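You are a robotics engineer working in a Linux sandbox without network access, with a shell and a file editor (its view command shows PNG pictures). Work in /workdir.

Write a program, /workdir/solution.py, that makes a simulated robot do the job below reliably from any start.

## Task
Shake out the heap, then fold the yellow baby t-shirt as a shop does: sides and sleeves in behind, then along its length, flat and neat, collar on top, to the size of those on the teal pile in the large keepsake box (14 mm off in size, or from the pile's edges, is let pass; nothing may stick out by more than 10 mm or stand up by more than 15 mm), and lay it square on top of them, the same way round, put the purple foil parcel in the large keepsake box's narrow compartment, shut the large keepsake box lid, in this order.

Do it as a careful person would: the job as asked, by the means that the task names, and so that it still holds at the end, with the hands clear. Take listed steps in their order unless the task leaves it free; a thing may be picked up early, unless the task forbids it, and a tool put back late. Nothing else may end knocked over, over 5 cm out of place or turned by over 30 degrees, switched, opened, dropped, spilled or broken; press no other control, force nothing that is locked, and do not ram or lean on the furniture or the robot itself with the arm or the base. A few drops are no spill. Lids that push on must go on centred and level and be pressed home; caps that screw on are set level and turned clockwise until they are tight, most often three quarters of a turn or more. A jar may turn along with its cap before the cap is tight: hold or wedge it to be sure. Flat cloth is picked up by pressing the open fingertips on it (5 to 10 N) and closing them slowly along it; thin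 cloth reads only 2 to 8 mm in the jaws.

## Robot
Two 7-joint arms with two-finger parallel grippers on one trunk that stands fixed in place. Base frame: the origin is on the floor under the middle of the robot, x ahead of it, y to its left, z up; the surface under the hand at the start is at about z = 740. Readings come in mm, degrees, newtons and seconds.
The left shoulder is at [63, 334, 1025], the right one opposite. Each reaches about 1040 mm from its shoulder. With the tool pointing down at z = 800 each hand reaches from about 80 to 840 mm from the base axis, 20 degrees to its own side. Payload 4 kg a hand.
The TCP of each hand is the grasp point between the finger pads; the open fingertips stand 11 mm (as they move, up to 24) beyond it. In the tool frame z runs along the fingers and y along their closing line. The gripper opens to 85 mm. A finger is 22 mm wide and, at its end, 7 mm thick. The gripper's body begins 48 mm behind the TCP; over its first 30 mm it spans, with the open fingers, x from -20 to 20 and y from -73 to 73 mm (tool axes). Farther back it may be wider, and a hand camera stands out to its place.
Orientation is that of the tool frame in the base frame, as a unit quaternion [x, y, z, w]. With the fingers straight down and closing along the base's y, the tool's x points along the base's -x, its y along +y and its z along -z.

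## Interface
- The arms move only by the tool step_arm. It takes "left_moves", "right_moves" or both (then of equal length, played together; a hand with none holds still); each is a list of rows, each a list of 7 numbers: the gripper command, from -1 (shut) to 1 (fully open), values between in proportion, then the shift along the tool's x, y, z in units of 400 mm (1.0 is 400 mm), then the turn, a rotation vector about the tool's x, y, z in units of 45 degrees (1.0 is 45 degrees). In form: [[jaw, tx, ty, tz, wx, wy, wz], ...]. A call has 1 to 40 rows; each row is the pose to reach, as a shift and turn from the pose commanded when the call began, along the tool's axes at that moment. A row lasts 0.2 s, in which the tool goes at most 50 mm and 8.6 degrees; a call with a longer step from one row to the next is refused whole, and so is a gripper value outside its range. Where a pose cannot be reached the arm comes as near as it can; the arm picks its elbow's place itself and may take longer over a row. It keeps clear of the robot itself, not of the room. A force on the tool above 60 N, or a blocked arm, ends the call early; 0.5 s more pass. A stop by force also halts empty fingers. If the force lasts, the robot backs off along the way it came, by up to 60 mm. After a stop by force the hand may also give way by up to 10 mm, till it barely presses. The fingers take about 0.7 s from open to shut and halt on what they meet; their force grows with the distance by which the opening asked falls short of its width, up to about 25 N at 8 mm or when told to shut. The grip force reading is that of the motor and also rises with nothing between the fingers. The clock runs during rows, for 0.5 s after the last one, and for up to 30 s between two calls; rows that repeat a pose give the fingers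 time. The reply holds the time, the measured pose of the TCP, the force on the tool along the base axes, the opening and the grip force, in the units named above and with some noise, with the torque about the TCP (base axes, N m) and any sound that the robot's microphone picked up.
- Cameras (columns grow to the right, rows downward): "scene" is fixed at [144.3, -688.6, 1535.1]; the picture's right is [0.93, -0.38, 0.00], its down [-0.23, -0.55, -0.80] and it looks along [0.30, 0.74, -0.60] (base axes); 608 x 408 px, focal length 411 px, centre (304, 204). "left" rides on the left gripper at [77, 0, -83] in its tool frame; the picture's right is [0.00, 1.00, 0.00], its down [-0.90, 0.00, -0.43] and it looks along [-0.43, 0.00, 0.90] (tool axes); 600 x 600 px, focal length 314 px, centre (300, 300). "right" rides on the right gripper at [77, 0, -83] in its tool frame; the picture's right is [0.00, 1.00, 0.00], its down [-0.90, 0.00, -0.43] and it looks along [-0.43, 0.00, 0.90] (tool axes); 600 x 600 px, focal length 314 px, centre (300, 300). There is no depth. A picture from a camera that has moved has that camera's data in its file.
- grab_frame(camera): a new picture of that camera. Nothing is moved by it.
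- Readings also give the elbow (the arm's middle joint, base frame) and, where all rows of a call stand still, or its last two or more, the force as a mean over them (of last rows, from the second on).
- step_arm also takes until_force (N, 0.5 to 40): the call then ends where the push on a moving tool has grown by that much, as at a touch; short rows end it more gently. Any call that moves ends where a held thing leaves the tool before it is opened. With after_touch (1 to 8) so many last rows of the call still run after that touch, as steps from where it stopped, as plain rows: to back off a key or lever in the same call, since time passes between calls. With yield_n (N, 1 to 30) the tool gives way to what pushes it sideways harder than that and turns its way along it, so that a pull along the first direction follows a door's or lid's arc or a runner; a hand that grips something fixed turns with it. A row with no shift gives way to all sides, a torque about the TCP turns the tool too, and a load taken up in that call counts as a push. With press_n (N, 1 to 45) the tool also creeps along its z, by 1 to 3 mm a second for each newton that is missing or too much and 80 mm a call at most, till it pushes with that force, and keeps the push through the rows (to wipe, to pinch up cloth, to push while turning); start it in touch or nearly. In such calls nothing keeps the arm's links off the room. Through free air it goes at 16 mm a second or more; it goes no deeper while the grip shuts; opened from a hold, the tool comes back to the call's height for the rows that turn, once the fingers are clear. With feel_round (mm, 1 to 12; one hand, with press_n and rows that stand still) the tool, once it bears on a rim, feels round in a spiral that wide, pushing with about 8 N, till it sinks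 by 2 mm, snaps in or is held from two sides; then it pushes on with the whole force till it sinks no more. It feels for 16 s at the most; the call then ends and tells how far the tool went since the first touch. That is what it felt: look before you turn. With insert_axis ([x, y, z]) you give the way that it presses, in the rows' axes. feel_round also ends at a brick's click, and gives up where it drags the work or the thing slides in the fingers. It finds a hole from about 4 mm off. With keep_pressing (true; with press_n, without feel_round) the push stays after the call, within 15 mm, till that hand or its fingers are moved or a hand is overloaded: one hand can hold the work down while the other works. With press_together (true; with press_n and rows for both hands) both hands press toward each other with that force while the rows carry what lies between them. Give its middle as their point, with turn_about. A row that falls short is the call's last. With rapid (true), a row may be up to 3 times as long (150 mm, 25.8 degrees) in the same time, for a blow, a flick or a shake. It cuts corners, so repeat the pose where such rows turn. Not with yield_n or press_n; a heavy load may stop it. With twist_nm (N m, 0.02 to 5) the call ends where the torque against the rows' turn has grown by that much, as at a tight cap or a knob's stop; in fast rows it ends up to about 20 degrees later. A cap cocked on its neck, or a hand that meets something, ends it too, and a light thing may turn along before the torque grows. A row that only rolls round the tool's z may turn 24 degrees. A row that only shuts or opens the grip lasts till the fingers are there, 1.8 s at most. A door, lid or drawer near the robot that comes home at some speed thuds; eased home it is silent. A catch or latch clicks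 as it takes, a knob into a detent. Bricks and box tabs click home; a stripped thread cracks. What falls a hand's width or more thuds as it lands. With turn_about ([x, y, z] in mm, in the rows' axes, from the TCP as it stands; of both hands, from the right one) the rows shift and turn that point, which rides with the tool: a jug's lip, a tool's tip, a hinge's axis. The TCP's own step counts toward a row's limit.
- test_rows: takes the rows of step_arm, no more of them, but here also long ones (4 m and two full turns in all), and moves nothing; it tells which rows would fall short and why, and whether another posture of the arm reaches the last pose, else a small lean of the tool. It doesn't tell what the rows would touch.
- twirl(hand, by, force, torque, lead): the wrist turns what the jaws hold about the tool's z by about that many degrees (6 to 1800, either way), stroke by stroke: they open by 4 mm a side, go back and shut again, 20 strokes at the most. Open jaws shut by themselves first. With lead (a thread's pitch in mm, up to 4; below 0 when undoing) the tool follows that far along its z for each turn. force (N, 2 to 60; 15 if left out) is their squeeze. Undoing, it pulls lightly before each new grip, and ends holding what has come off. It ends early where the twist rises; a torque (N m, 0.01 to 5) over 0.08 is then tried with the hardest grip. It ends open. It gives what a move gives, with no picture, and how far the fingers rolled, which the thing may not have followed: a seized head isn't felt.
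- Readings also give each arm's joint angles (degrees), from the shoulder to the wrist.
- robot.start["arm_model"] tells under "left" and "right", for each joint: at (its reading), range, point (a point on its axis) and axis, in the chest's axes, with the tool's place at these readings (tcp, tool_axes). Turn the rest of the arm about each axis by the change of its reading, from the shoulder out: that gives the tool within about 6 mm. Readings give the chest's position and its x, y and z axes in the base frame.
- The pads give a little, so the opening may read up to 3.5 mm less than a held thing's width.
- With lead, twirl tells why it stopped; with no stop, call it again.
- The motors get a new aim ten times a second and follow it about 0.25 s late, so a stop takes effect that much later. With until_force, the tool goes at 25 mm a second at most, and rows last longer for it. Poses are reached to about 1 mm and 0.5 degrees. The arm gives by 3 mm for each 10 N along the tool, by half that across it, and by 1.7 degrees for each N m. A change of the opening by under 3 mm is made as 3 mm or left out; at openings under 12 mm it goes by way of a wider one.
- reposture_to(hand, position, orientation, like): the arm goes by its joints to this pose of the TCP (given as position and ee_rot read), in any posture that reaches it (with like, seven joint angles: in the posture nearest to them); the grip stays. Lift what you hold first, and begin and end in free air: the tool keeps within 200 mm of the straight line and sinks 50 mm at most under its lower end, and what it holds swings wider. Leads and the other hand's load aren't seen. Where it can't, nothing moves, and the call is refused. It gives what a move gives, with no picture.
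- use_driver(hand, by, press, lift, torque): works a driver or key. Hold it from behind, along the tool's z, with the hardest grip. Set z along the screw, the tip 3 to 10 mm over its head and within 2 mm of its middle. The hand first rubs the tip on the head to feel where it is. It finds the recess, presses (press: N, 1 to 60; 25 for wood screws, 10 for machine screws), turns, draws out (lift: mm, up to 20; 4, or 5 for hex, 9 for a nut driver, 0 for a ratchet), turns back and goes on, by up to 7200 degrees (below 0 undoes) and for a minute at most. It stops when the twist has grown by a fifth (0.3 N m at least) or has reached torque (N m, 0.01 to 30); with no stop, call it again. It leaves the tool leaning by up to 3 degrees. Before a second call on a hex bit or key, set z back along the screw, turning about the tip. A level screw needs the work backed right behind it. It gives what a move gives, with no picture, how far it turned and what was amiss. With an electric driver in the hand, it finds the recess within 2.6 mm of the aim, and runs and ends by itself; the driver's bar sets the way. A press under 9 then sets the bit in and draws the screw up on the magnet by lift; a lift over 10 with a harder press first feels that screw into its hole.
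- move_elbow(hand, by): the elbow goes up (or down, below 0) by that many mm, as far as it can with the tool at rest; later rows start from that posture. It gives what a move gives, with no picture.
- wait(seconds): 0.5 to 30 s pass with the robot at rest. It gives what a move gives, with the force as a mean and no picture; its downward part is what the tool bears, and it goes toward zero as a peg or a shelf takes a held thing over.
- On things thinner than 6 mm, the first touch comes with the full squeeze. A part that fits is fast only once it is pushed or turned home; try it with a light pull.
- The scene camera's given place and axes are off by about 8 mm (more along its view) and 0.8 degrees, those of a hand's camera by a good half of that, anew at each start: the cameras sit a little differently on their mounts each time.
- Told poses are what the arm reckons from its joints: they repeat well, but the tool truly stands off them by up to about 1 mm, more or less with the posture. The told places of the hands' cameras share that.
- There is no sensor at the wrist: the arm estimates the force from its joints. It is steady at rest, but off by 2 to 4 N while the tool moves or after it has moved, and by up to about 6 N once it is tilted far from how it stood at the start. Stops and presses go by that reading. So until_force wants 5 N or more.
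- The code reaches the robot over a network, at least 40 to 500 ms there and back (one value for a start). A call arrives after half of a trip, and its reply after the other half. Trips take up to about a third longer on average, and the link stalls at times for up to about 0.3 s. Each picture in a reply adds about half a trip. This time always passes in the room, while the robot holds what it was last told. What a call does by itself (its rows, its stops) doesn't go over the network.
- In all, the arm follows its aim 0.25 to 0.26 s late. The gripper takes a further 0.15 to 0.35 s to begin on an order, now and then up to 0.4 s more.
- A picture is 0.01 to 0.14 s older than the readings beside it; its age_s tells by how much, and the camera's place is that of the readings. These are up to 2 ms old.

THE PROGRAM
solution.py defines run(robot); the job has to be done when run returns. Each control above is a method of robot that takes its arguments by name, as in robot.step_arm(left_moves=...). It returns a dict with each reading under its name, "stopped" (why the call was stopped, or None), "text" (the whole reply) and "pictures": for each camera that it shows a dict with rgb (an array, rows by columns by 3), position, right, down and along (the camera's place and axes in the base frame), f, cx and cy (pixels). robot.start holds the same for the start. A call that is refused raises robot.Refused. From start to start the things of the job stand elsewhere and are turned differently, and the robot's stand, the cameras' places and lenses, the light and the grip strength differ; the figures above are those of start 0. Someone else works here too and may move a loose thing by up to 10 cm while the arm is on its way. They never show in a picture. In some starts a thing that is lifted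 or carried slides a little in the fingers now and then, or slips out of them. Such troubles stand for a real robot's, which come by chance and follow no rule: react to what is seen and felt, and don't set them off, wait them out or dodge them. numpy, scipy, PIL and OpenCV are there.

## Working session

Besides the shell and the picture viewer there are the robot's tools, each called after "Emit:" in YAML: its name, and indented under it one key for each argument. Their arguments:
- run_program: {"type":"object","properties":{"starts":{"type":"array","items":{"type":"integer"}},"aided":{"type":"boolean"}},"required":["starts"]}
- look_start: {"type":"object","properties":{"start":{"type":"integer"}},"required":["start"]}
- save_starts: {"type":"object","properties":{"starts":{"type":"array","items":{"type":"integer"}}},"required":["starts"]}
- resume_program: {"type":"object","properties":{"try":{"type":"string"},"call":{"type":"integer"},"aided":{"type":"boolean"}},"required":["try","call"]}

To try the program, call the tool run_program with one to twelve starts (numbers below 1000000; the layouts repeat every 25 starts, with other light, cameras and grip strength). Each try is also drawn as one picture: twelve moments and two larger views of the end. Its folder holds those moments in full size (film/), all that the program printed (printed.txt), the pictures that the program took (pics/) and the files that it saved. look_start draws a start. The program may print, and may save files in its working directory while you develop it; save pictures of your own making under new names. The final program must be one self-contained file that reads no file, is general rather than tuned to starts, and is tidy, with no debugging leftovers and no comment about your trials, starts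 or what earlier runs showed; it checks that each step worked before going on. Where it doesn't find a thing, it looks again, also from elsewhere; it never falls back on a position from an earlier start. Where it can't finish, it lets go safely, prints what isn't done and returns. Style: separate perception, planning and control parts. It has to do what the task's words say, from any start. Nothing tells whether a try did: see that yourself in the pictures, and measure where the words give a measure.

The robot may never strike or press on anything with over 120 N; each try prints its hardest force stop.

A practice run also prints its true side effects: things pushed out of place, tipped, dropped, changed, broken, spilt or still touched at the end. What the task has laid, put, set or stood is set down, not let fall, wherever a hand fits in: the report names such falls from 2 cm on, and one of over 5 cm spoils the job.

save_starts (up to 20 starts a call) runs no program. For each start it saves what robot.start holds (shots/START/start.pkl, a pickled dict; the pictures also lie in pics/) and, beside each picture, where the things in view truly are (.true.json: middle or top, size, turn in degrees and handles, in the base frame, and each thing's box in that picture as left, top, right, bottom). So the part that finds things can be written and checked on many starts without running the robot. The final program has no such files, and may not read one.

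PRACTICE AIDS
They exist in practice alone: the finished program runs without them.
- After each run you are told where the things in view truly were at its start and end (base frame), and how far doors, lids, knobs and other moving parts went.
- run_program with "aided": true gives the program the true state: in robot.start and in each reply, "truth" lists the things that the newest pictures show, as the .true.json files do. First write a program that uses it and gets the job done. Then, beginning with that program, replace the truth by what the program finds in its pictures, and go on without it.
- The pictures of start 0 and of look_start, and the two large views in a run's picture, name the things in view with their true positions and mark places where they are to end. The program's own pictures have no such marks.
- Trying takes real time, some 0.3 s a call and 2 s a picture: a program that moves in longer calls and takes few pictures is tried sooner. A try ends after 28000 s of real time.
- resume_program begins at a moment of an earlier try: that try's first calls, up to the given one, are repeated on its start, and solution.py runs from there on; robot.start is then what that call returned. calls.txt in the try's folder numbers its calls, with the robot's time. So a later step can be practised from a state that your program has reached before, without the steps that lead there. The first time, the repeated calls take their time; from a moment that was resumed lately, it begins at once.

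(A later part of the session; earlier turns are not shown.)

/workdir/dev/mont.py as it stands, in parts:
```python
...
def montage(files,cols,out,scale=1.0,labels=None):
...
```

View /workdir/view/a.png

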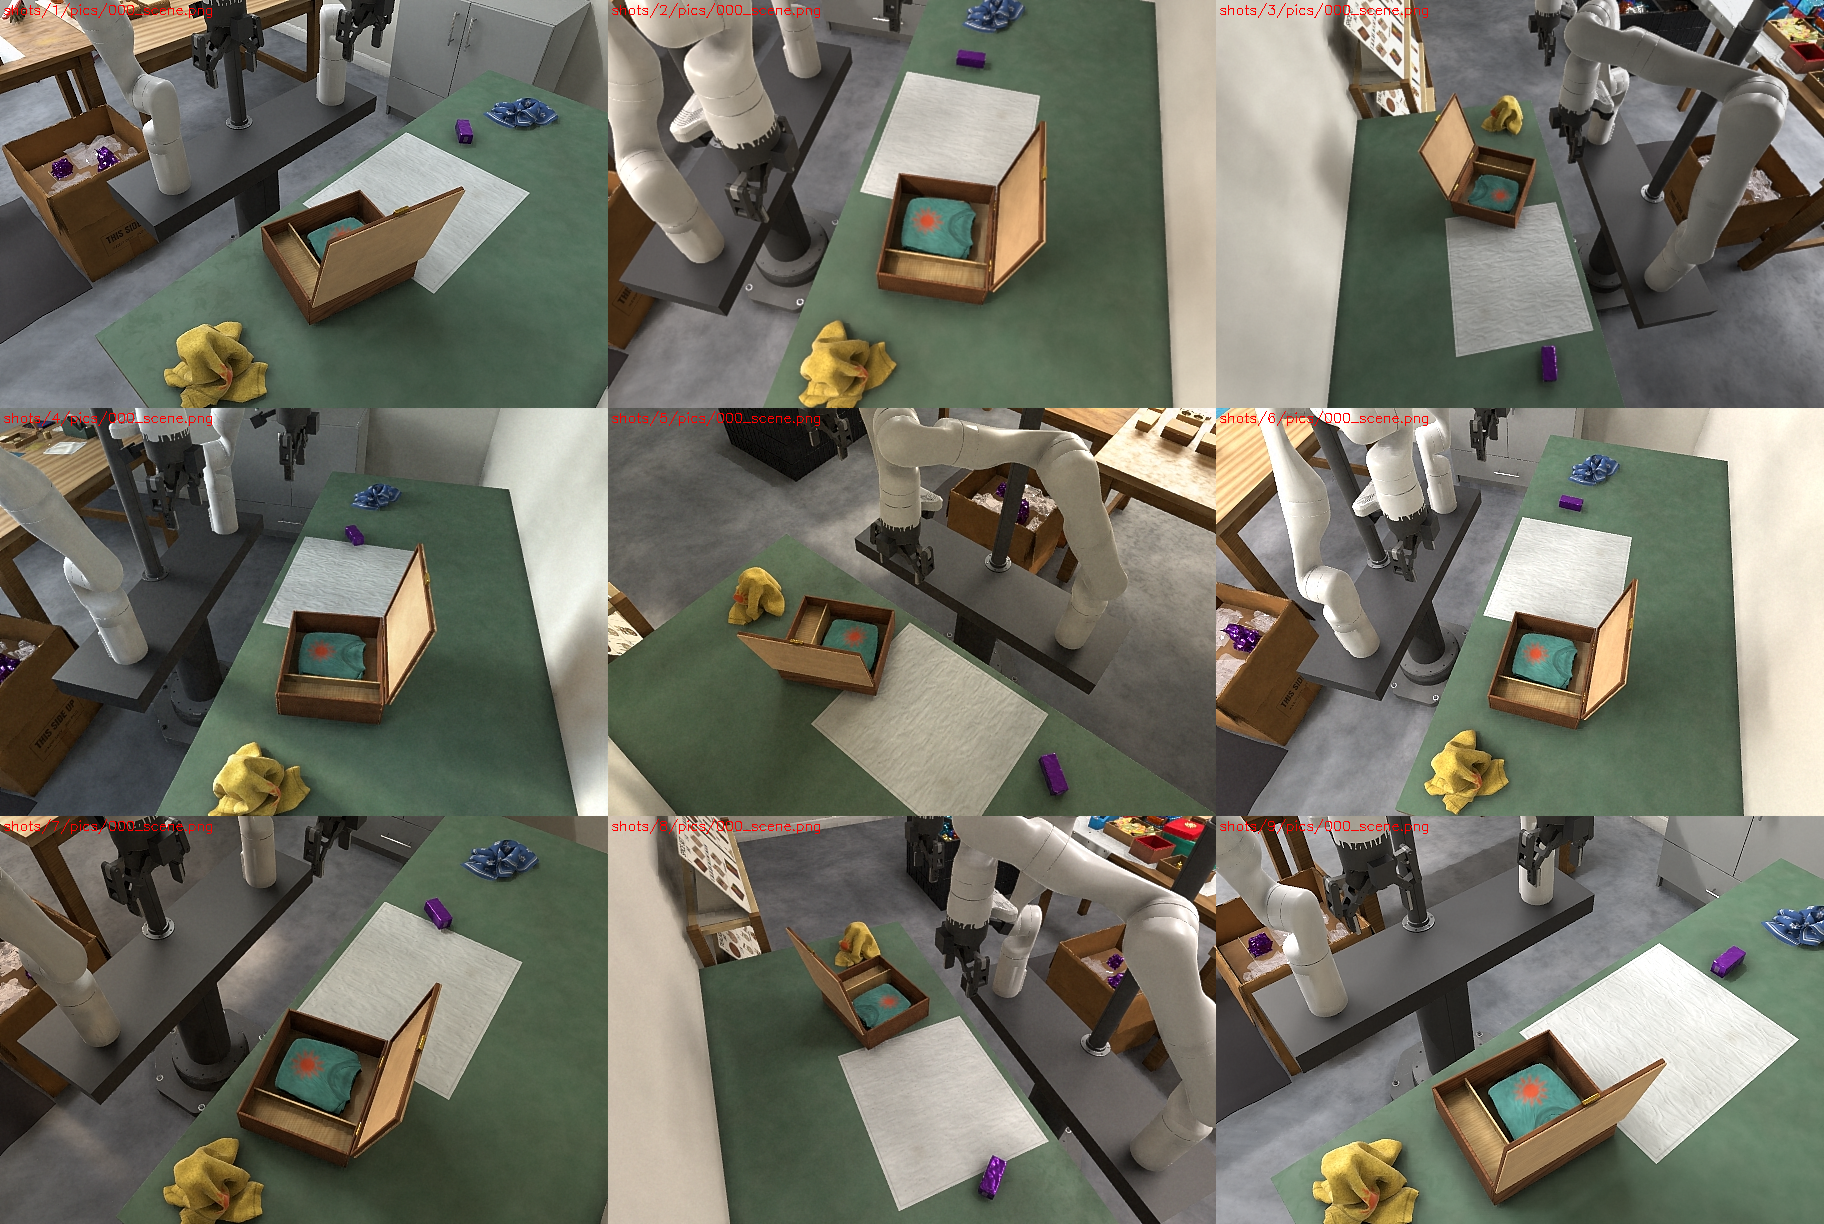

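View /workdir/view/b.png

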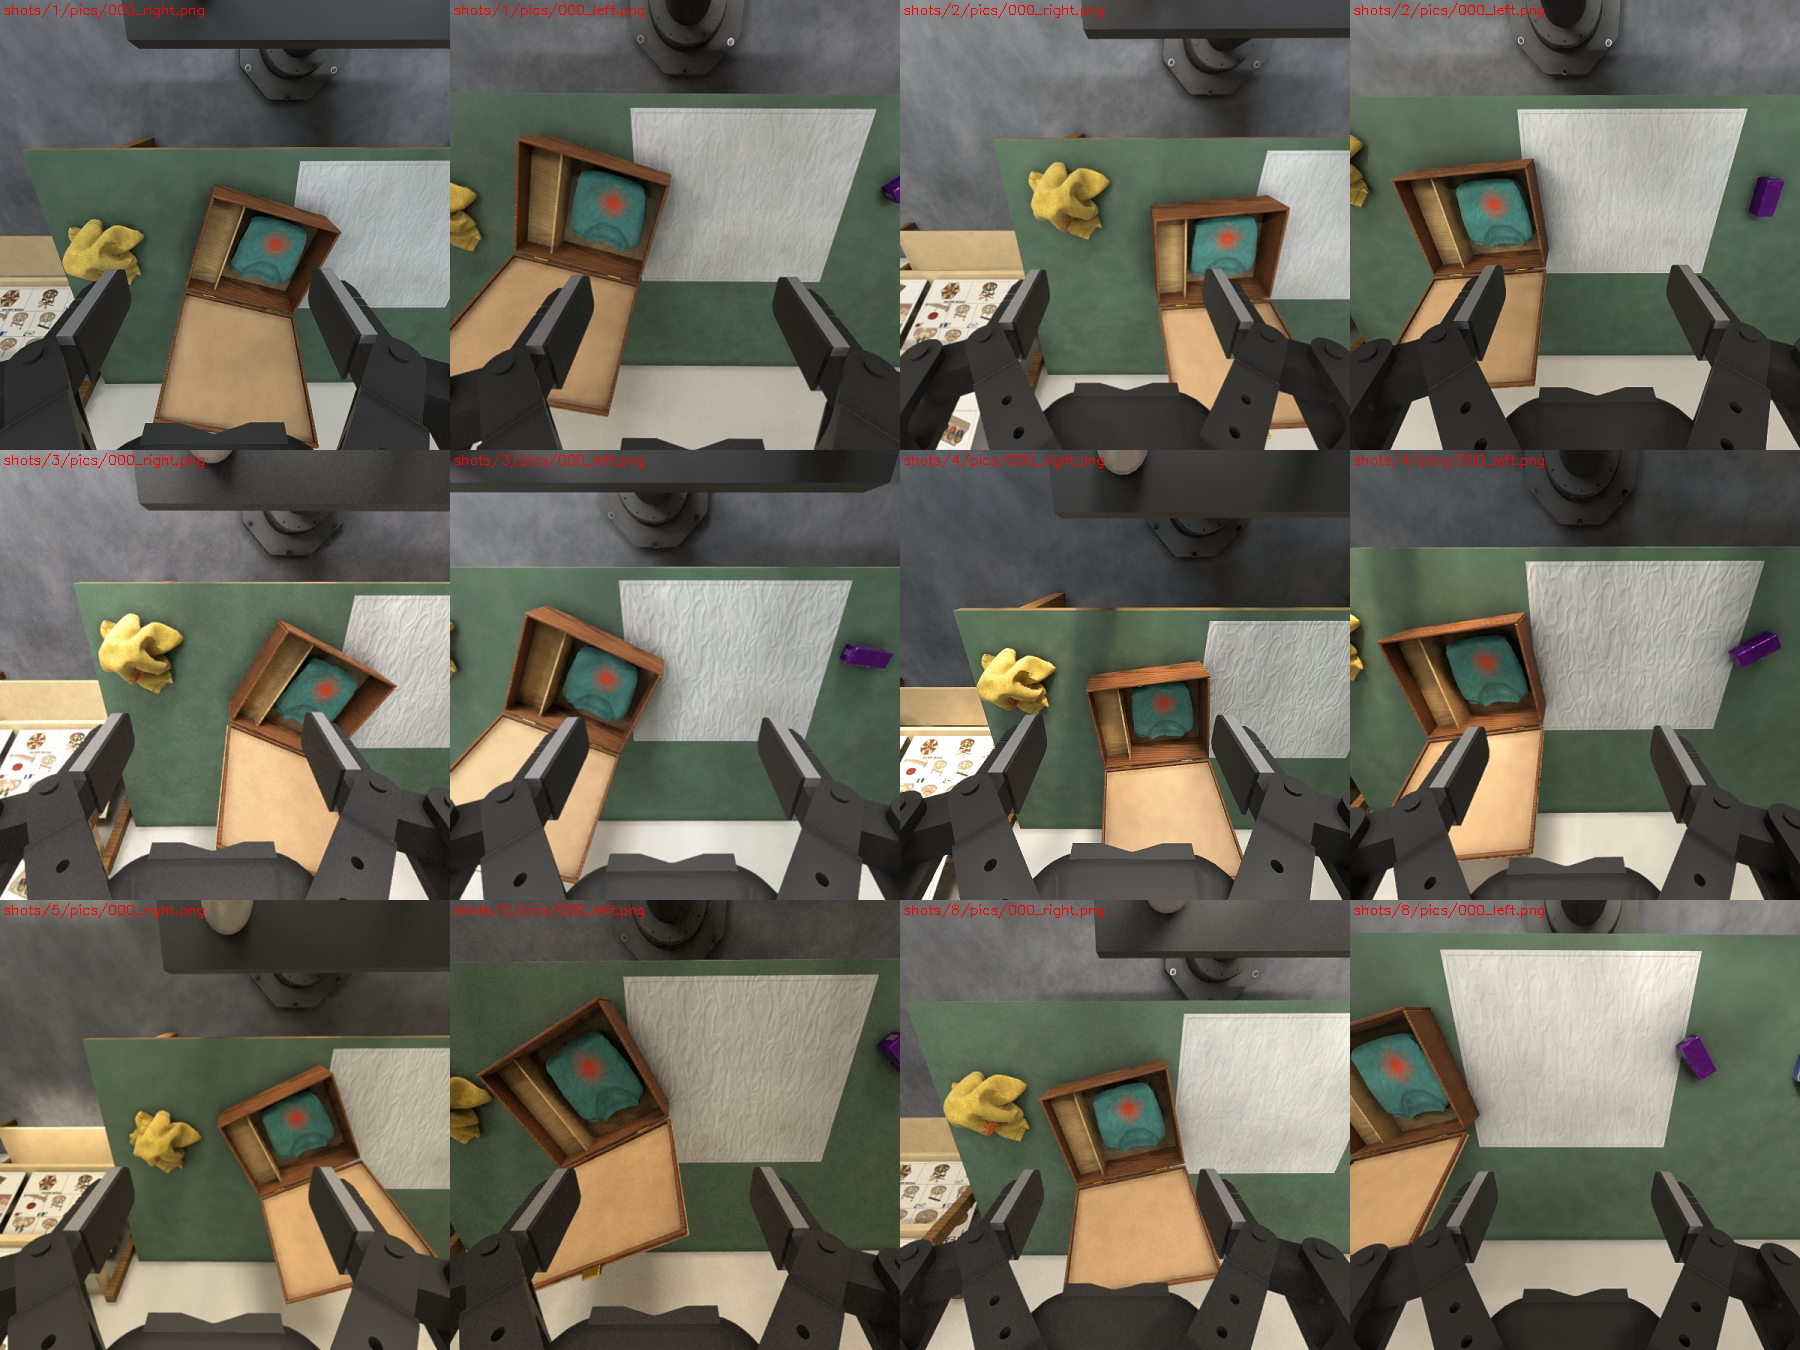

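```bash
cd /workdir; cat > dev/geo.py <<'E'
import numpy as np, cv2, pickle, json
def project(p,P):
    P=np.asarray(P,float)-np.asarray(p['position'])
    z=P@np.asarray(p['along'])
    return np.stack([p['cx']+p['f']*(P@np.asarray(p['right']))/z,p['cy']+p['f']*(P@np.asarray(p['down']))/z],-1)
def backproject(p,uv,z):
    uv=np.asarray(uv,float)
    d=np.asarray(p['along'])+((uv[...,:1]-p['cx'])/p['f'])*np.asarray(p['right'])+((uv[...,1:2]-p['cy'])/p['f'])*np.asarray(p['down'])
    o=np.asarray(p['position'])
    return o+d*((z-o[2])/d[...,2:3])
def ortho(p,c,half,z,res=1.0,yaw=0):
    # picture with +x (rotated by yaw) up, +y left
    hx,hy=(half,half) if np.isscalar(half) else half
    a=np.arange(hx,-hx,-res); b=np.arange(hy,-hy,-res)
    A,B=np.meshgrid(a,b,indexing='ij')
    cs,sn=np.cos(np.radians(yaw)),np.sin(np.radians(yaw))
    P=np.stack([c[0]+cs*A-sn*B,c[1]+sn*A+cs*B,np.full_like(A,z)],-1)
    uv=project(p,P).astype(np.float32)
    return cv2.remap(np.ascontiguousarray(p['rgb'][...,::-1]),uv[...,0]-.5,uv[...,1]-.5,cv2.INTER_CUBIC)
def load(s):
    st=pickle.load(open(f'/workdir/shots/{s}/start.pkl','rb'))
    T={}
    for c in ['scene','left','right']:
        for t in json.load(open(f'/workdir/shots/{s}/pics/000_{c}.true.json'))['things']:
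            T.setdefault(t['name'],t)
    return st,T
def loadpic(f):
    p=json.load(open(f[:-4]+'.json')); p['rgb']=cv2.imread(f)[...,::-1].copy(); 
    for k in ['position','right','down','along']: p[k]=np.array(p[k])
    return p
E
cat > dev/t1.py <<'E'
import sys; sys.path.insert(0,'dev')
from geo import *; from mont import montage
ims=[];labs=[]
for s in range(25):
    st,T=load(s); t=T['yellow baby t-shirt']
    c=np.array(t['centre']); n=np.array(t['neck'])-c; yaw=np.degrees(np.arctan2(n[1],n[0]))
    cs,sn=np.cos(np.radians(yaw)),np.sin(np.radians(yaw)); R=np.array([[cs,sn,0],[-sn,cs,0],[0,0,1]])
    print(s,round(yaw),np.round((np.array(t['own_corners'])-c)@R.T).tolist(), T.get('folded teal t-shirt',{}).get('centre'),T.get('folded teal t-shirt',{}).get('yaw'),T["large keepsake box's narrow compartment"]['yaw'])
    if s<10:
      for cam in ['scene','right']:
        ims.append(ortho(st['pictures'][cam],c,140,770,0.8,yaw)); labs.append(f'{s} {cam}')
montage(ims,5,'view/a.png',1,labs)
ims=[];labs=[]
for s in [4,6,7,8,2,14]:
    st,T=load(s); t=T["large keepsake box's narrow compartment"]; yaw=t['yaw']+90
    c=np.array(t['top'][:2])+134*np.array([-np.sin(np.radians(yaw)),np.cos(np.radians(yaw))])
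    for cam in ['right','left']:
        ims.append(ortho(st['pictures'][cam],c,130,784,0.6,yaw)); labs.append(f'{s} {cam}')
montage(ims,4,'view/b.png',1,labs)
E
python3 dev/t1.py
```

```text
0 -46 [[-66.0, -2.0, -30.0], [-25.0, -10.0, -30.0], [43.0, -82.0, -27.0], [15.0, 99.0, -31.0]] [511.0, 16.0, 774.0] -94.0 -94.0
1 -64 [[-66.0, -4.0, -30.0], [-24.0, -11.0, -30.0], [45.0, -83.0, -27.0], [14.0, 99.0, -31.0]] None None -107.0
2 -64 [[-67.0, -3.0, -30.0], [-25.0, -10.0, -30.0], [43.0, -83.0, -27.0], [14.0, 99.0, -31.0]] None None -85.0
3 -69 [[-66.0, -2.0, -30.0], [-24.0, -10.0, -30.0], [44.0, -82.0, -27.0], [16.0, 99.0, -31.0]] None None -117.0
4 -69 [[-66.0, -4.0, -30.0], [-25.0, -11.0, -30.0], [45.0, -83.0, -27.0], [14.0, 99.0, -31.0]] None None -82.0
5 -83 [[-67.0, -2.0, -30.0], [-24.0, -10.0, -30.0], [43.0, -83.0, -27.0], [15.0, 99.0, -31.0]] [513.0, -149.0, 774.0] -62.0 -63.0
6 -80 [[-66.0, -2.0, -30.0], [-25.0, -10.0, -30.0], [43.0, -83.0, -27.0], [15.0, 99.0, -31.0]] None None -89.0
7 -77 [[-66.0, -4.0, -30.0], [-24.0, -11.0, -30.0], [45.0, -83.0, -27.0], [14.0, 98.0, -31.0]] None None -78.0
8 -58 [[-66.0, -2.0, -30.0], [-25.0, -9.0, -30.0], [44.0, -82.0, -27.0], [16.0, 99.0, -31.0]] None None -76.0
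9 -66 [[-67.0, -2.0, -30.0], [-24.0, -10.0, -30.0], [43.0, -83.0, -27.0], [15.0, 99.0, -31.0]] None None -97.0
10 -62 [[-66.0, -3.0, -30.0], [-25.0, -11.0, -30.0], [44.0, -82.0, -27.0], [14.0, 99.0, -31.0]] None None -99.0
11 -52 [[-66.0, -2.0, -30.0], [-25.0, -10.0, -30.0], [42.0, -82.0, -27.0], [15.0, 100.0, -31.0]] None None -89.0
12 -68 [[-67.0, -2.0, -30.0], [-24.0, -10.0, -30.0], [44.0, -82.0, -27.0], [14.0, 99.0, -31.0]] None None -81.0
13 -62 [[-66.0, -3.0, -30.0], [-25.0, -11.0, -30.0], [45.0, -83.0, -27.0], [14.0, 99.0, -31.0]] None None -92.0
14 -74 [[-66.0, -3.0, -30.0], [-25.0, -11.0, -30.0], [44.0, -82.0, -27.0], [15.0, 99.0, -31.0]] [376.0, -317.0, 774.0] -74.0 -74.0
15 -54 [[-65.0, -3.0, -30.0], [-23.0, -10.0, -30.0], [44.0, -83.0, -27.0], [15.0, 99.0, -31.0]] None None -92.0
16 -44 [[-66.0, -4.0, -30.0], [-24.0, -11.0, -30.0], [45.0, -82.0, -27.0], [14.0, 98.0, -31.0]] None None -88.0
17 -63 [[-67.0, -3.0, -30.0], [-25.0, -11.0, -30.0], [44.0, -82.0, -27.0], [14.0, 99.0, -31.0]] None None -111.0
18 -54 [[-67.0, -2.0, -30.0], [-25.0, -11.0, -30.0], [44.0, -82.0, -27.0], [14.0, 99.0, -31.0]] None None -102.0
19 -39 [[-66.0, -4.0, -30.0], [-25.0, -10.0, -30.0], [44.0, -83.0, -27.0], [14.0, 99.0, -31.0]] None None -74.0
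20 -49 [[-66.0, -3.0, -30.0], [-24.0, -11.0, -30.0], [45.0, -83.0, -27.0], [14.0, 99.0, -31.0]] None None -79.0
21 -44 [[-67.0, -3.0, -30.0], [-24.0, -11.0, -30.0], [44.0, -83.0, -27.0], [14.0, 99.0, -31.0]] None None -94.0
22 -53 [[-66.0, -3.0, -30.0], [-25.0, -10.0, -30.0], [44.0, -82.0, -27.0], [15.0, 99.0, -31.0]] None None -80.0
23 -72 [[-66.0, -3.0, -30.0], [-24.0, -10.0, -30.0], [43.0, -83.0, -27.0], [14.0, 99.0, -31.0]] None None -69.0
24 -62 [[-66.0, -3.0, -30.0], [-24.0, -10.0, -30.0], [44.0, -82.0, -27.0], [14.0, 99.0, -31.0]] None None -85.0
```

View /workdir/view/a.png

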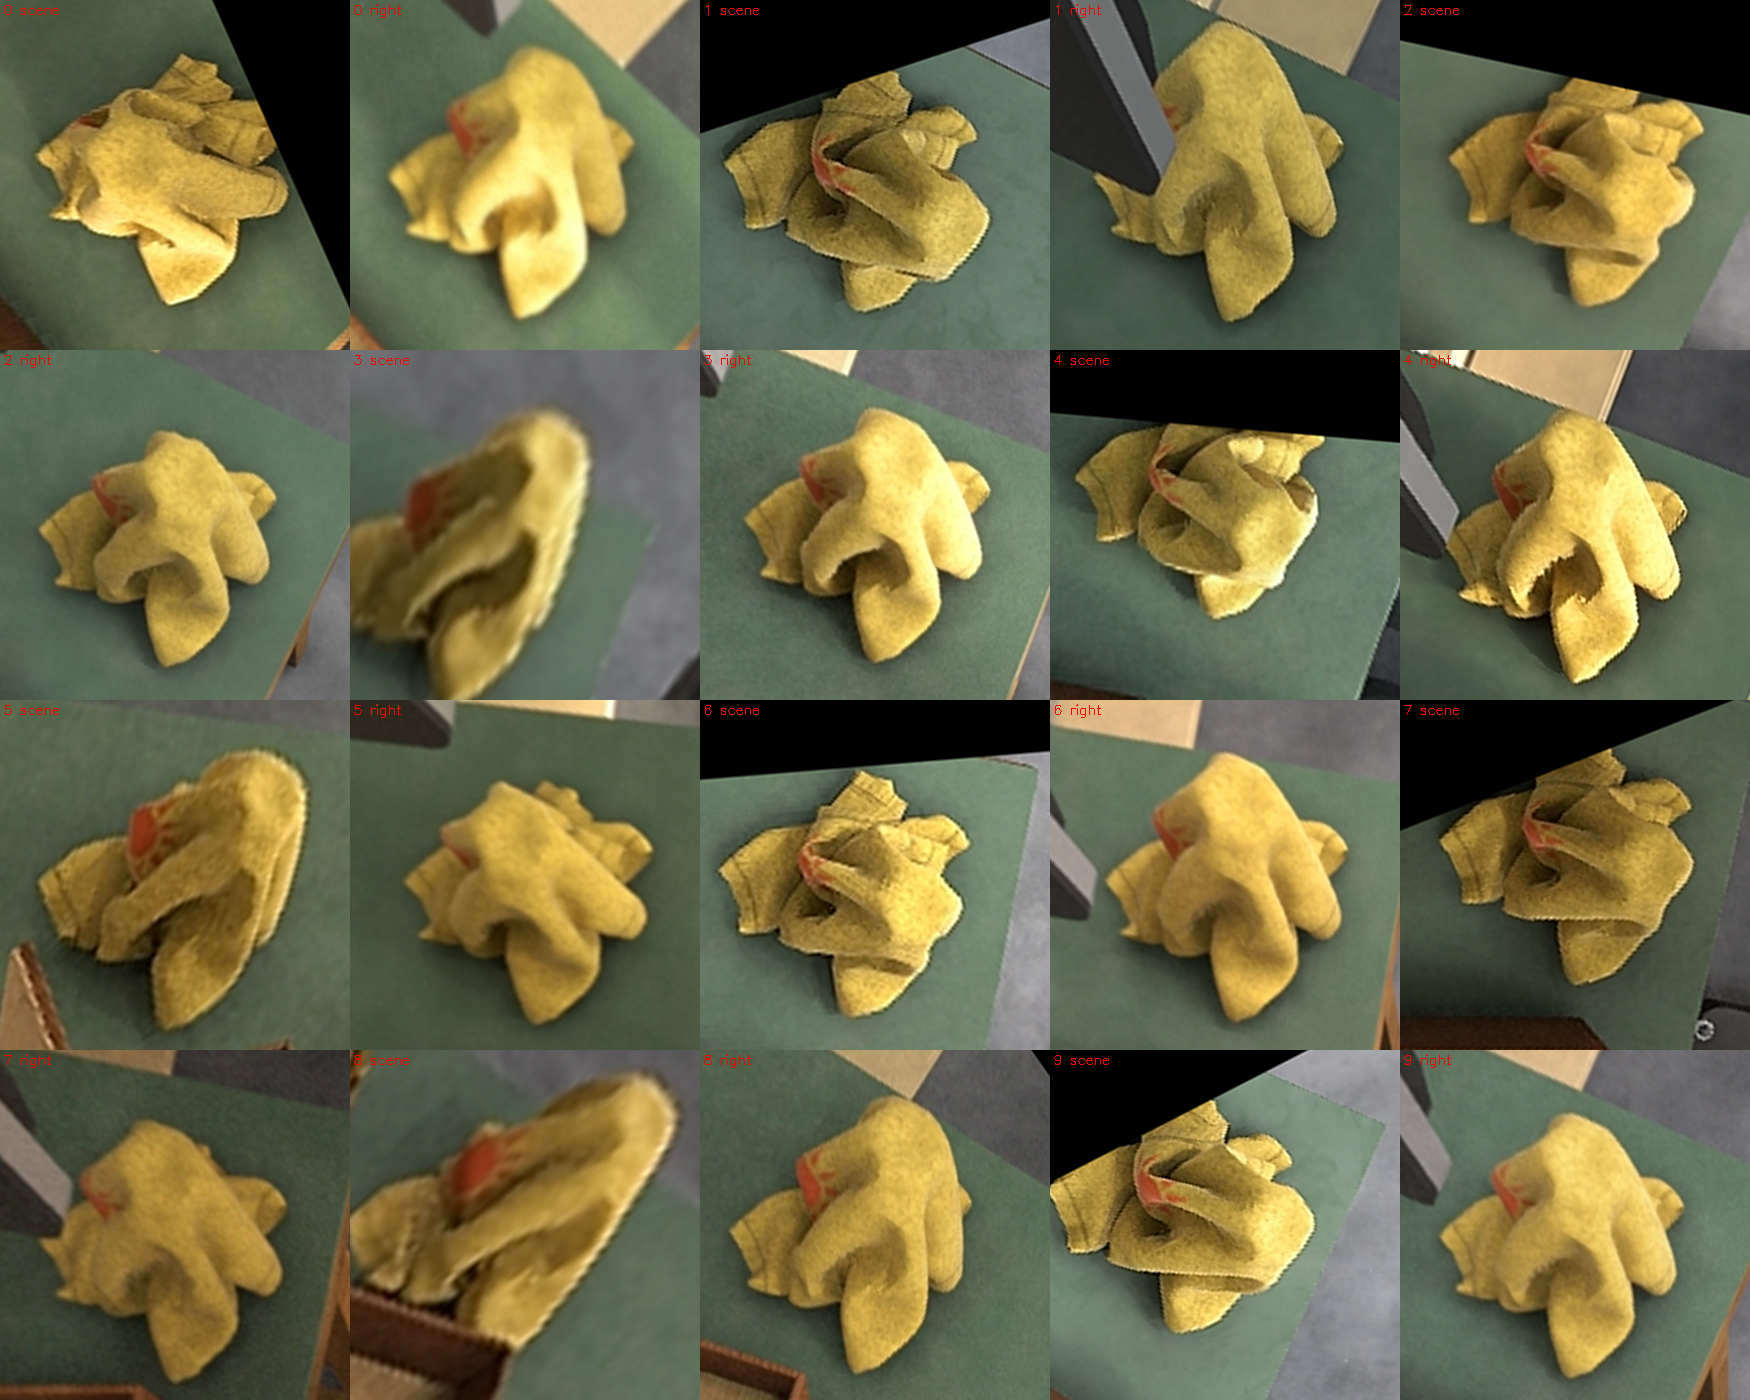

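View /workdir/view/b.png

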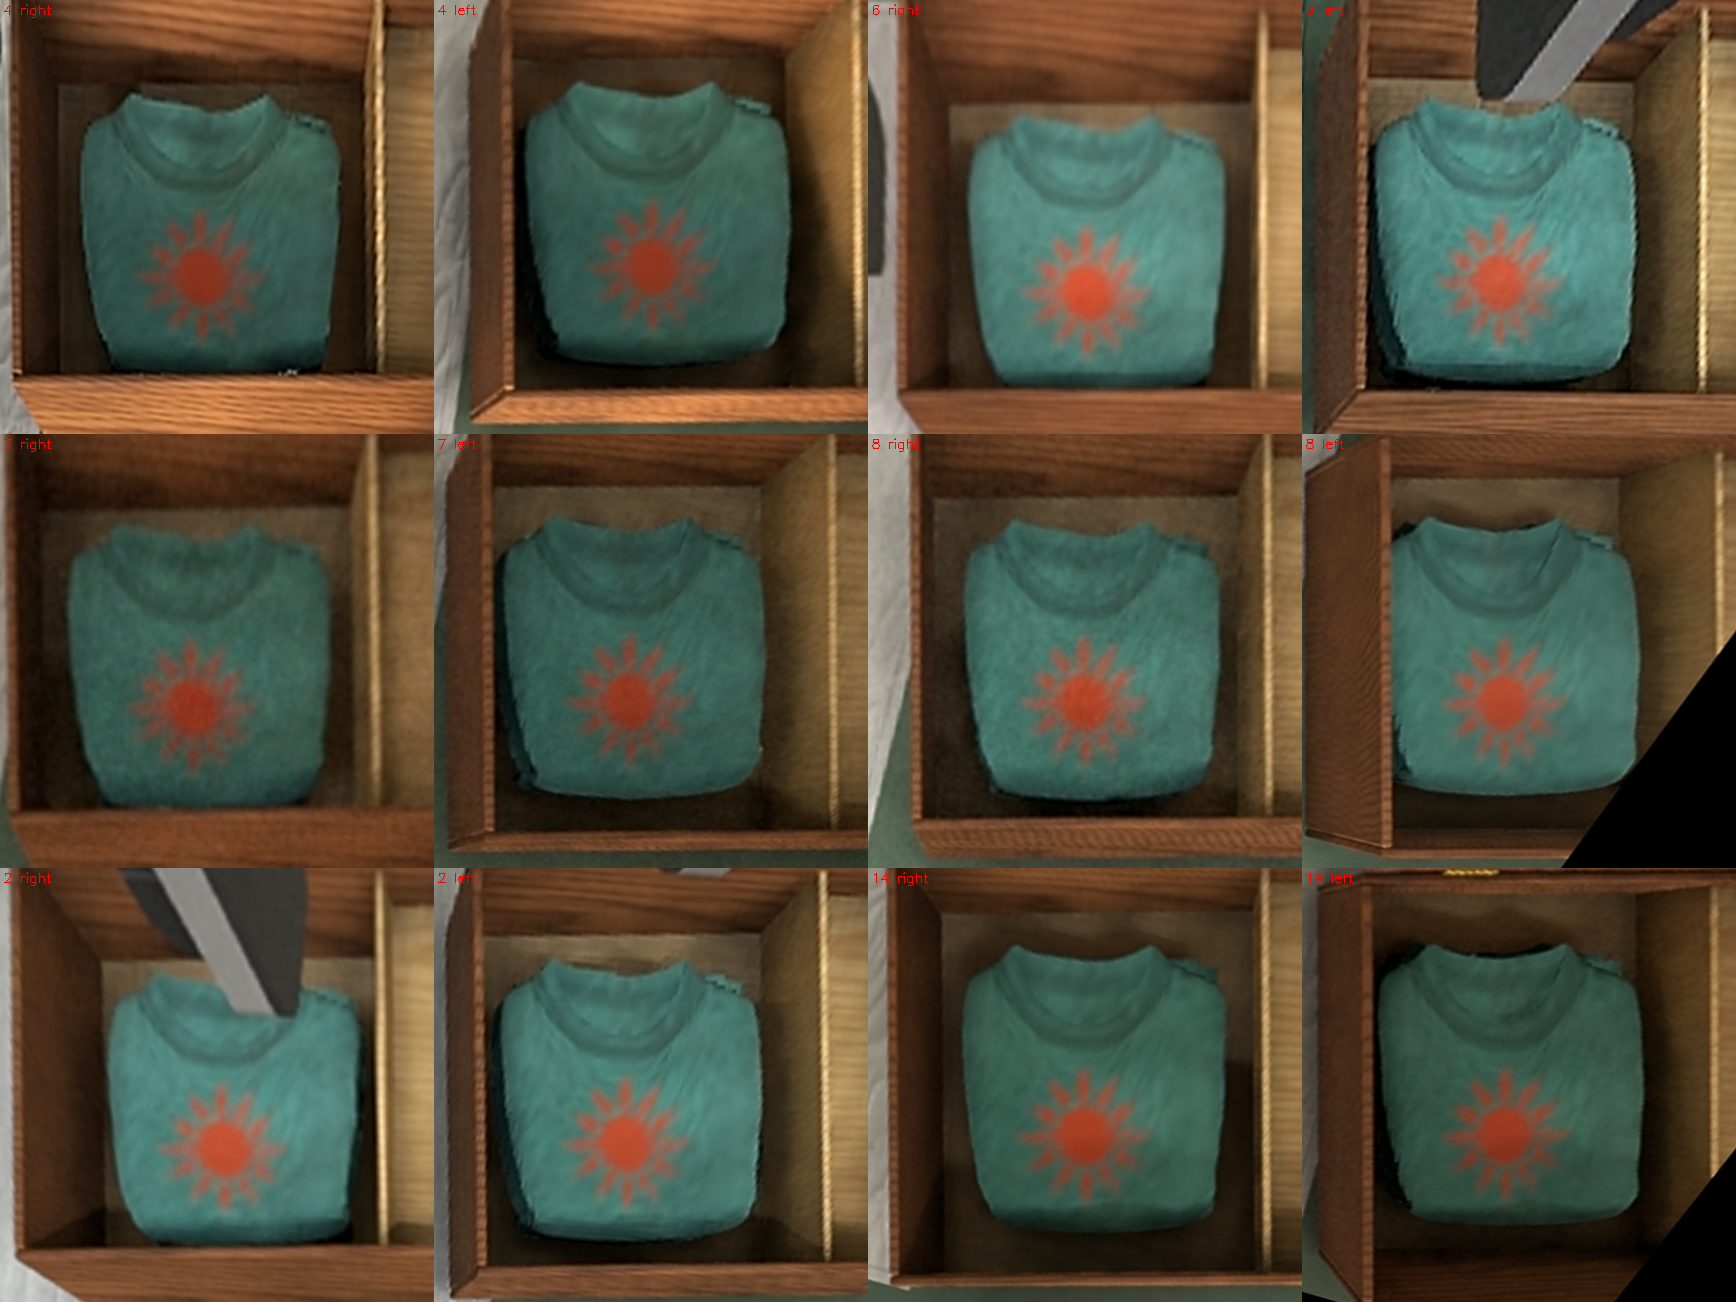

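```bash
cd /workdir; cat > dev/ctl.py <<'E'
import numpy as np, time, json, pickle
from scipy.spatial.transform import Rotation as Rot, Slerp
HANDS=('left','right')
def down(yaw=0.0,lean=0.0,lean_dir=0.0):
    """fingers down; yaw 0: closing along y, camera toward the robot. lean: fingertips point toward lean_dir"""
    R=Rot.from_euler('z',yaw,degrees=True)*Rot.from_quat([0,1,0,0])
    a=np.radians(lean_dir)
    return Rot.from_rotvec(np.radians(lean)*np.array([np.sin(a),-np.cos(a),0]))*R
class Arms:
    def __init__(s,robot):
        s.r=robot; s.last=robot.start; s.t0=time.time()
        s.jaw={h:float(np.clip(s.last[h+'_gripper_width']/42.5-1,-1,1)) for h in HANDS}
        for h in HANDS:
            if s.last[h+'_gripper_width']<12: s.jaw[h]=-1.0
        s.sync()
    def sync(s,hands=HANDS):
        if not hasattr(s,'p'): s.p={}; s.R={}
        for h in hands:
            s.p[h]=np.array(s.last[h+'_position'],float); s.R[h]=Rot.from_quat(s.last[h+'_ee_rot'])
    def pos(s,h): return np.array(s.last[h+'_position'],float)
    def row(s,h,p,R,j):
        d=s.R[h].inv().apply(np.asarray(p,float)-s.p[h])/400; w=(s.R[h].inv()*R).as_rotvec(degrees=True)/45
        return [float(j)]+[float(x) for x in d]+[float(x) for x in w]
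    def play(s,paths,**kw):
        n=max(len(v) for v in paths.values())
        paths={h:list(v)+[v[-1]]*(n-len(v)) for h,v in paths.items()}
        for i in range(0,n,40):
            a={h+'_moves':[s.row(h,*x) for x in v[i:i+40]] for h,v in paths.items()}
            t=time.time()
            s.last=s.r.step_arm(**a,**kw)
            for h,v in paths.items(): s.jaw[h]=v[i:i+40][-1][2]
            s.sync(paths.keys())
            s.log('step %d rows %s real %.1f'%(min(40,n-i),kw,time.time()-t),paths.keys())
            if s.last['stopped']: break
        return s.last
    def log(s,m,hands=HANDS):
        L=s.last
        print('[%.1f|%.0f] %s'%(L['t'],time.time()-s.t0,m),'STOP '+str(L['stopped']) if L['stopped'] else '',*['%s p%s F%s w%.1f g%.1f'%(h[0],L[h+'_position'],L[h+'_ft_force'],L[h+'_gripper_width'],L[h+'_grip_force']) for h in hands],flush=True)
    def seg(s,h,way,speed=40,rspeed=8,n=None):
        """way: list of (p,R,jaw) with None = keep"""
        p,R,j=s.p[h],s.R[h],s.jaw[h]; out=[]
        for k,(p1,R1,j1) in enumerate(way):
            p1=p if p1 is None else np.asarray(p1,float); R1=R if R1 is None else R1; j1=j if j1 is None else j1
            m=n[k] if n else s.count(p,R,p1,R1,speed,rspeed)
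            w=(R.inv()*R1).as_rotvec()
            for i in range(1,m+1):
                u=i/m; out.append((p+(p1-p)*u,R*Rot.from_rotvec(w*u),j+(j1-j)*u))
            p,R,j=p1,R1,j1
        return out
    @staticmethod
    def count(p,R,p1,R1,speed,rspeed):
        return int(max(1,np.ceil(np.linalg.norm(p1-p)/speed),np.ceil(np.degrees((R.inv()*R1).magnitude())/rspeed)))
    def go(s,ways,speed=40,rspeed=8,hold=0,**kw):
        K=len(next(iter(ways.values()))); n=[1]*K
        for h,way in ways.items():
            p,R=s.p[h],s.R[h]
            for k,(p1,R1,_) in enumerate(way):
                p1=p if p1 is None else np.asarray(p1,float); R1=R if R1 is None else R1
                n[k]=max(n[k],s.count(p,R,p1,R1,speed,rspeed)); p,R=p1,R1
        paths={h:s.seg(h,way,n=n) for h,way in ways.items()}
        return s.play({h:v+[v[-1]]*hold for h,v in paths.items()},**kw)
    def move(s,h,p=None,R=None,j=None,**kw): return s.go({h:[(p,R,j)]},**kw)
    def pic(s,cam):
        t=time.time(); r=s.r.grab_frame(camera=cam); print('   pic',cam,'real %.1f'%(time.time()-t))
        s.lastpic=r
        return r['pictures'][cam]
    def truth(s,name,r=None):
        for t in (r or s.last).get('truth',[]) if not isinstance((r or s.last).get('truth'),dict) else (r or s.last)['truth']['things']:
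            if t['name']==name: return t
def J(mm): return mm/42.5-1
E
cat > solution.py <<'E'
import sys,os; sys.path.insert(0,'/workdir/dev')
from ctl import *
def run(robot):
    print(os.getcwd(), [x for x in dir(robot) if not x.startswith('_')])
    A=Arms(robot)
    print(robot.start.get('truth'))
    t=A.truth('yellow baby t-shirt'); c=np.array(t['centre'])
    A.go({'right':[([c[0]-20,c[1],1000],down(0,25,0)*Rot.identity(),1)]})
    print(A.last['text']); print(list(A.last.keys()), list(A.last.get('pictures',{}).keys()))
    A.pic('right'); print(A.lastpic['text'])
    A.go({'right':[([c[0]+20,c[1],930],down(0,0,0),1)]})
    A.pic('right')
    A.go({'right':[([c[0],c[1]-40,930],down(-70,0,0),1)]})
    A.pic('right')
    A.pic('scene')
    # sleeve
    o=np.array(t['own_corners']); g=o[3]+(c-o[3])*0.2
    A.go({'right':[([g[0],g[1],930],down(0),J(50)),([g[0],g[1],800],None,None)]})
    A.move('right',[g[0],g[1],740],until_force=6)
    print(A.last['text'])
    p=A.p['right'];R=A.R['right']
    A.play({'right':[(p,R,J(50*(1-i/8))) for i in range(1,9)]+[(p,R,-1)]*3},press_n=7)
    print(A.last['text'])
    A.move('right',[g[0],g[1],1250],speed=30)
    print(A.last['text'])
    A.pic('scene');print(A.lastpic.get('truth')); A.pic('right'); A.pic('left')
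E
```

```text
(no output)
```

Emit:
run_program:
  starts: [0]
  aided: true

```text
start 0: the program ran to its end; ended at 28 s after 14 calls; force stops 0; side effects: baby tee is still touched; picture: runs/003_start0/film.png
truly, at the start (base frame, mm): yellow baby t-shirt middle [531.0, -338.0, 772.0], its own corners (two of the hem, then the upper outer ends) [[484.0, -292.0, 742.0], [507.0, -327.0, 742.0], [501.0, -426.0, 745.0], [613.0, -280.0, 741.0]], the middle of its top edge [594.0, -404.0, 749.0], 25% lying open; purple foil parcel middle [548.0, 708.0, 758.0], turned 36.0 degrees; large keepsake box's narrow compartment top [505.0, -117.0, 782.0], turned -94.0 degrees; large keepsake box lid middle [668.0, -27.0, 942.0], turned to 102.0 degrees (shut 0.0, open 102.0); folded teal t-shirt middle [511.0, 16.0, 774.0], turned -94.0 degrees
truly, at the end (base frame, mm): yellow baby t-shirt middle [578.0, -297.0, 996.0], its own corners (two of the hem, then the upper outer ends) [[641.0, -278.0, 957.0], [534.0, -293.0, 820.0], [590.0, -290.0, 828.0], [612.0, -291.0, 1177.0]], the middle of its top edge [622.0, -287.0, 1011.0], 14% lying open; purple foil parcel middle [548.0, 708.0, 758.0], turned 36.0 degrees; large keepsake box's narrow compartment top [505.0, -117.0, 782.0], turned -94.0 degrees; large keepsake box lid middle [668.0, -27.0, 942.0], turned to 102.0 degrees (shut 0.0, open 102.0); folded teal t-shirt middle [511.0, 16.0, 774.0], turned -94.0 degrees
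truly, parts that move: large keepsake box lid turns from 0 (shut) to 102 (open) degrees: 102 at the start, 102 to 102 on the way, 102 at the end
, 0.003]
right_ft_force: [1.0, -1.4, 6.7]
right_mean force: [0.81, -1.61, 7.33]
right_moment: [0.0, 0.21, -0.22]
right_gripper_width: 7.6
right_grip_force: 4.4
right_joint angles: [-6.6, 50.8, -18.2, 86.1, 19.8, 46.0, 160.9]
right_elbow: [381.9, -372.9, 1292.1]
right joints allow a turn about the tool's z of: [360.0, -40.0]
chest position: [-0.2, -0.0, 1024.7]
chest axes: [[1.0, 0.0, 0.0001], [0.0, 1.0, 0.0], [-0.0001, 0.0, 1.0]]
[27.0|164] step 17 rows {} real 30.6  r p[597.4, -291.5, 1193.7] F[0.3, 0.6, -0.3] w6.8 g2.2
t: 27.0
left_position: [361.1, 105.3, 1178.4]
left_ee_rot: [0.0, 1.0, -0.001, 0.001]
left_ft_force: [0.1, 0.5, 0.9]
left_moment: [-0.05, 0.06, -0.09]
left_gripper_width: 85.1
left_grip_force: 0.0
left_joint angles: [34.9, 8.9, -2.1, 72.5, 0.3, 98.5, 143.2]
left_elbow: [115.8, 298.0, 1441.0]
right_position: [597.4, -291.5, 1193.7]
right_ee_rot: [-0.001, 1.0, 0.002, 0.003]
right_ft_force: [0.3, 0.6, -0.3]
right_moment: [-0.06, 0.04, -0.35]
right_gripper_width: 6.8
right_grip_force: 2.2
right_joint angles: [2.4, 38.2, -6.0, 23.9, 4.1, 117.6, 174.8]
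right_elbow: [320.0, -324.1, 1356.3]
right hand out of reach, approached as far as the arm can: row 16 (row 16: joint 6, 7 at its end (1 is at the shoulder); short by 25.0 mm and 0.0 degrees)
right joints allow a turn about the tool's z of: [350.0, 0.0]
chest position: [-0.1, -0.0, 1024.7]
chest axes: [[1.0, 0.0, 0.0], [0.0, 1.0, 0.0], [0.0, 0.0, 1.0]]
   pic scene real 2.4
[{'name': 'yellow baby t-shirt', 'centre': [574.0, -296.0, 996.0], 'corners': [[541.0, -230.0, 897.0], [534.0, -361.0, 879.0], [622.0, -341.0, 860.0], [577.0, -220.0, 927.0]], 'top_z': 1192.0, 'own_corners': [[637.0, -278.0, 956.0], [528.0, -290.0, 821.0], [581.0, -290.0, 827.0], [612.0, -291.0, 1177.0]], 'lies_open': 0.14, 'neck': [619.0, -287.0, 1010.0]}, {'name': 'purple foil parcel', 'centre': [548.0, 708.0, 758.0], 'size': [90.0, 40.0, 36.0], 'yaw': 36.0, 'tilt': 0, 'foot_top_z': [740.0, 776.0]}, {'name': "large keepsake box's narrow compartment", 'top': [505.0, -117.0, 782.0], 'size': [63.0, 230.0], 'yaw': -94.0}, {'name': 'large keepsake box lid', 'centre': [668.0, -27.0, 942.0], 'handles': [[689.0, -28.0, 1067.0]], 'moves': 'turns', 'axis': [0.07, 1.0, 0.0], 'pivot': [633.0, -24.0, 824.0], 'now': 102.0, 'shut_open': [0.0, 102.0]}, {'name': 'folded teal t-shirt', 'centre': [511.0, 16.0, 774.0], 'size': [163.0, 178.0, 20.0], 'yaw': -94.0, 'tilt': 0, 'foot_top_z': [764.0, 784.0]}]
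   pic right real 3.7
   pic left real 2.4
```

```bash
cd /workdir; ls -R runs/003_start0; cat runs/003_start0/calls.txt; grep -n -E '^\[|pic |^/' runs/003_start0/printed.txt | cut -c1-250; sed -n 3,50p runs/003_start0/printed.txt | cut -c1-300
```

```text
runs/003_start0:
calls.txt
film
film.png
pics
printed.txt
solution.py

runs/003_start0/film:
00_0s.png
01_7s.png
02_7s.png
03_8s.png
04_8s.png
05_14s.png
06_14s.png
07_23s.png
08_23s.png
09_27s.png
10_27s.png
11_28s.png

runs/003_start0/pics:
000_left.json
000_left.png
000_right.json
000_right.png
000_scene.json
000_scene.png
002_right.json
002_right.png
004_right.json
004_right.png
007_right.json
007_right.png
008_scene.json
008_scene.png
015_scene.json
015_scene.png
016_right.json
016_right.png
017_left.json
017_left.png
1 3.0 s step_arm
2 3.1 s grab_frame
3 4.7 s step_arm
4 4.9 s grab_frame
5 7.4 s step_arm
6 7.6 s grab_frame
7 7.9 s grab_frame
8 11.2 s step_arm
9 13.9 s step_arm
10 22.6 s step_arm
11 27.0 s step_arm
12 27.1 s grab_frame
13 27.4 s grab_frame
14 27.7 s grab_frame
1:/workdir/runs/003_start0 ['Refused', 'start']
2:[{'name': 'yellow baby t-shirt', 'centre': [531.0, -338.0, 772.0], 'corners': [[462.0, -252.0, 746.0], [491.0, -423.0, 745.0], [596.0, -402.0, 742.0], [621.0, -265.0, 748.0]], 'top_z': 849.0, 'own_corners': [[484.0, -292.0, 742.0], [507.0, -327.0, 
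3:[3.0|4] step 8 rows {} real 3.7  r p[511.2, -338.0, 1000.4] F[-0.4, -0.2, 2.4] w85.1 g0.0
24:['stopped', 'text', 't', 'left_position', 'left_ee_rot', 'left_ft_force', 'left_moment', 'left_gripper_width', 'left_grip_force', 'left_joint angles', 'left_elbow', 'right_position', 'right_ee_rot', 'right_ft_force', 'right_moment', 'right_gripper
25:   pic right real 2.0
27:[4.7|7] step 4 rows {} real 1.4  r p[550.2, -338.2, 929.1] F[1.4, 0.3, 0.8] w85.1 g0.1
28:   pic right real 1.2
29:[7.4|12] step 9 rows {} real 3.2  r p[531.4, -377.9, 930.2] F[0.5, 0.8, -0.5] w85.1 g0.1
30:   pic right real 1.9
31:   pic scene real 1.0
32:[11.2|22] step 13 rows {} real 8.1  r p[597.4, -290.7, 800.4] F[2.0, -1.6, 0.0] w50.5 g0.0
33:[13.9|42] step 2 rows {'until_force': 6} real 19.8 STOP stopped in row 2 (right hand): the force on the tool changed by as much as was asked; the commanded pose now lies on the row's line, as far along as the tool got r p[597.6, -292.1, 764.0] F[1
55:[22.6|134] step 11 rows {'press_n': 7} real 91.3  r p[597.6, -293.2, 767.0] F[1.0, -1.4, 6.7] w7.6 g4.4
78:[27.0|164] step 17 rows {} real 30.6  r p[597.4, -291.5, 1193.7] F[0.3, 0.6, -0.3] w6.8 g2.2
100:   pic scene real 2.4
101:[{'name': 'yellow baby t-shirt', 'centre': [574.0, -296.0, 996.0], 'corners': [[541.0, -230.0, 897.0], [534.0, -361.0, 879.0], [622.0, -341.0, 860.0], [577.0, -220.0, 927.0]], 'top_z': 1192.0, 'own_corners': [[637.0, -278.0, 956.0], [528.0, -290.
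102:   pic right real 3.7
103:   pic left real 2.4
[3.0|4] step 8 rows {} real 3.7  r p[511.2, -338.0, 1000.4] F[-0.4, -0.2, 2.4] w85.1 g0.0
t: 3.0
left_position: [361.0, 105.3, 1178.5]
left_ee_rot: [0.0, 1.0, -0.001, 0.001]
left_ft_force: [0.7, 0.7, 0.4]
left_moment: [-0.06, 0.12, -0.05]
left_gripper_width: 85.1
left_grip_force: 0.1
left_joint angles: [34.9, 8.8, -2.1, 72.5, 0.3, 98.5, 143.2]
left_elbow: [115.8, 298.0, 1441.0]
right_position: [511.2, -338.0, 1000.4]
right_ee_rot: [-0.001, 0.976, 0.001, 0.217]
right_ft_force: [-0.4, -0.2, 2.4]
right_moment: [-0.03, 0.24, -0.05]
right_gripper_width: 85.1
right_grip_force: 0.0
right_joint angles: [-24.5, 8.3, -25.5, 113.4, 6.0, 34.1, 175.9]
right_elbow: [110.0, -359.9, 1442.0]
right joints allow a turn about the tool's z of: [360.0, 0.0]
chest position: [-0.1, -0.0, 1024.7]
chest axes: [[1.0, 0.0, 0.0], [0.0, 1.0, 0.0], [0.0, 0.0, 1.0]]
['stopped', 'text', 't', 'left_position', 'left_ee_rot', 'left_ft_force', 'left_moment', 'left_gripper_width', 'left_grip_force', 'left_joint angles', 'left_elbow', 'right_position', 'right_ee_rot', 'right_ft_force', 'right_moment', 'right_gripper_width', 'right_grip_force', 'right_joint angles', 'r
   pic right real 2.0
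taken
[4.7|7] step 4 rows {} real 1.4  r p[550.2, -338.2, 929.1] F[1.4, 0.3, 0.8] w85.1 g0.1
   pic right real 1.2
[7.4|12] step 9 rows {} real 3.2  r p[531.4, -377.9, 930.2] F[0.5, 0.8, -0.5] w85.1 g0.1
   pic right real 1.9
   pic scene real 1.0
[11.2|22] step 13 rows {} real 8.1  r p[597.4, -290.7, 800.4] F[2.0, -1.6, 0.0] w50.5 g0.0
[13.9|42] step 2 rows {'until_force': 6} real 19.8 STOP stopped in row 2 (right hand): the force on the tool changed by as much as was asked; the commanded pose now lies on the row's line, as far along as the tool got r p[597.6, -292.1, 764.0] F[1.3, 0.7, 1.8] w50.5 g0.2
t: 13.9
left_position: [361.0, 105.3, 1178.5]
left_ee_rot: [0.0, 1.0, -0.001, 0.001]
left_ft_force: [0.2, 1.0, 1.1]
left_moment: [-0.08, 0.08, -0.07]
left_gripper_width: 85.1
left_grip_force: 0.0
left_joint angles: [34.9, 8.8, -2.1, 72.5, 0.3, 98.5, 143.2]
left_elbow: [115.8, 298.0, 1441.0]
right_position: [597.6, -292.1, 764.0]
right_ee_rot: [-0.003, 1.0, 0.0, -0.001]
right_ft_force: [1.3, 0.7, 1.8]
right_moment: [-0.09, 0.26, -0.18]
right_gripper_width: 50.5
right_grip_force: 0.2
right_joint angles: [-6.4, 51.3, -18.1, 85.7, 19.6, 46.3, 161.3]
right_elbow: [384.1, -371.7, 1289.9]
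```

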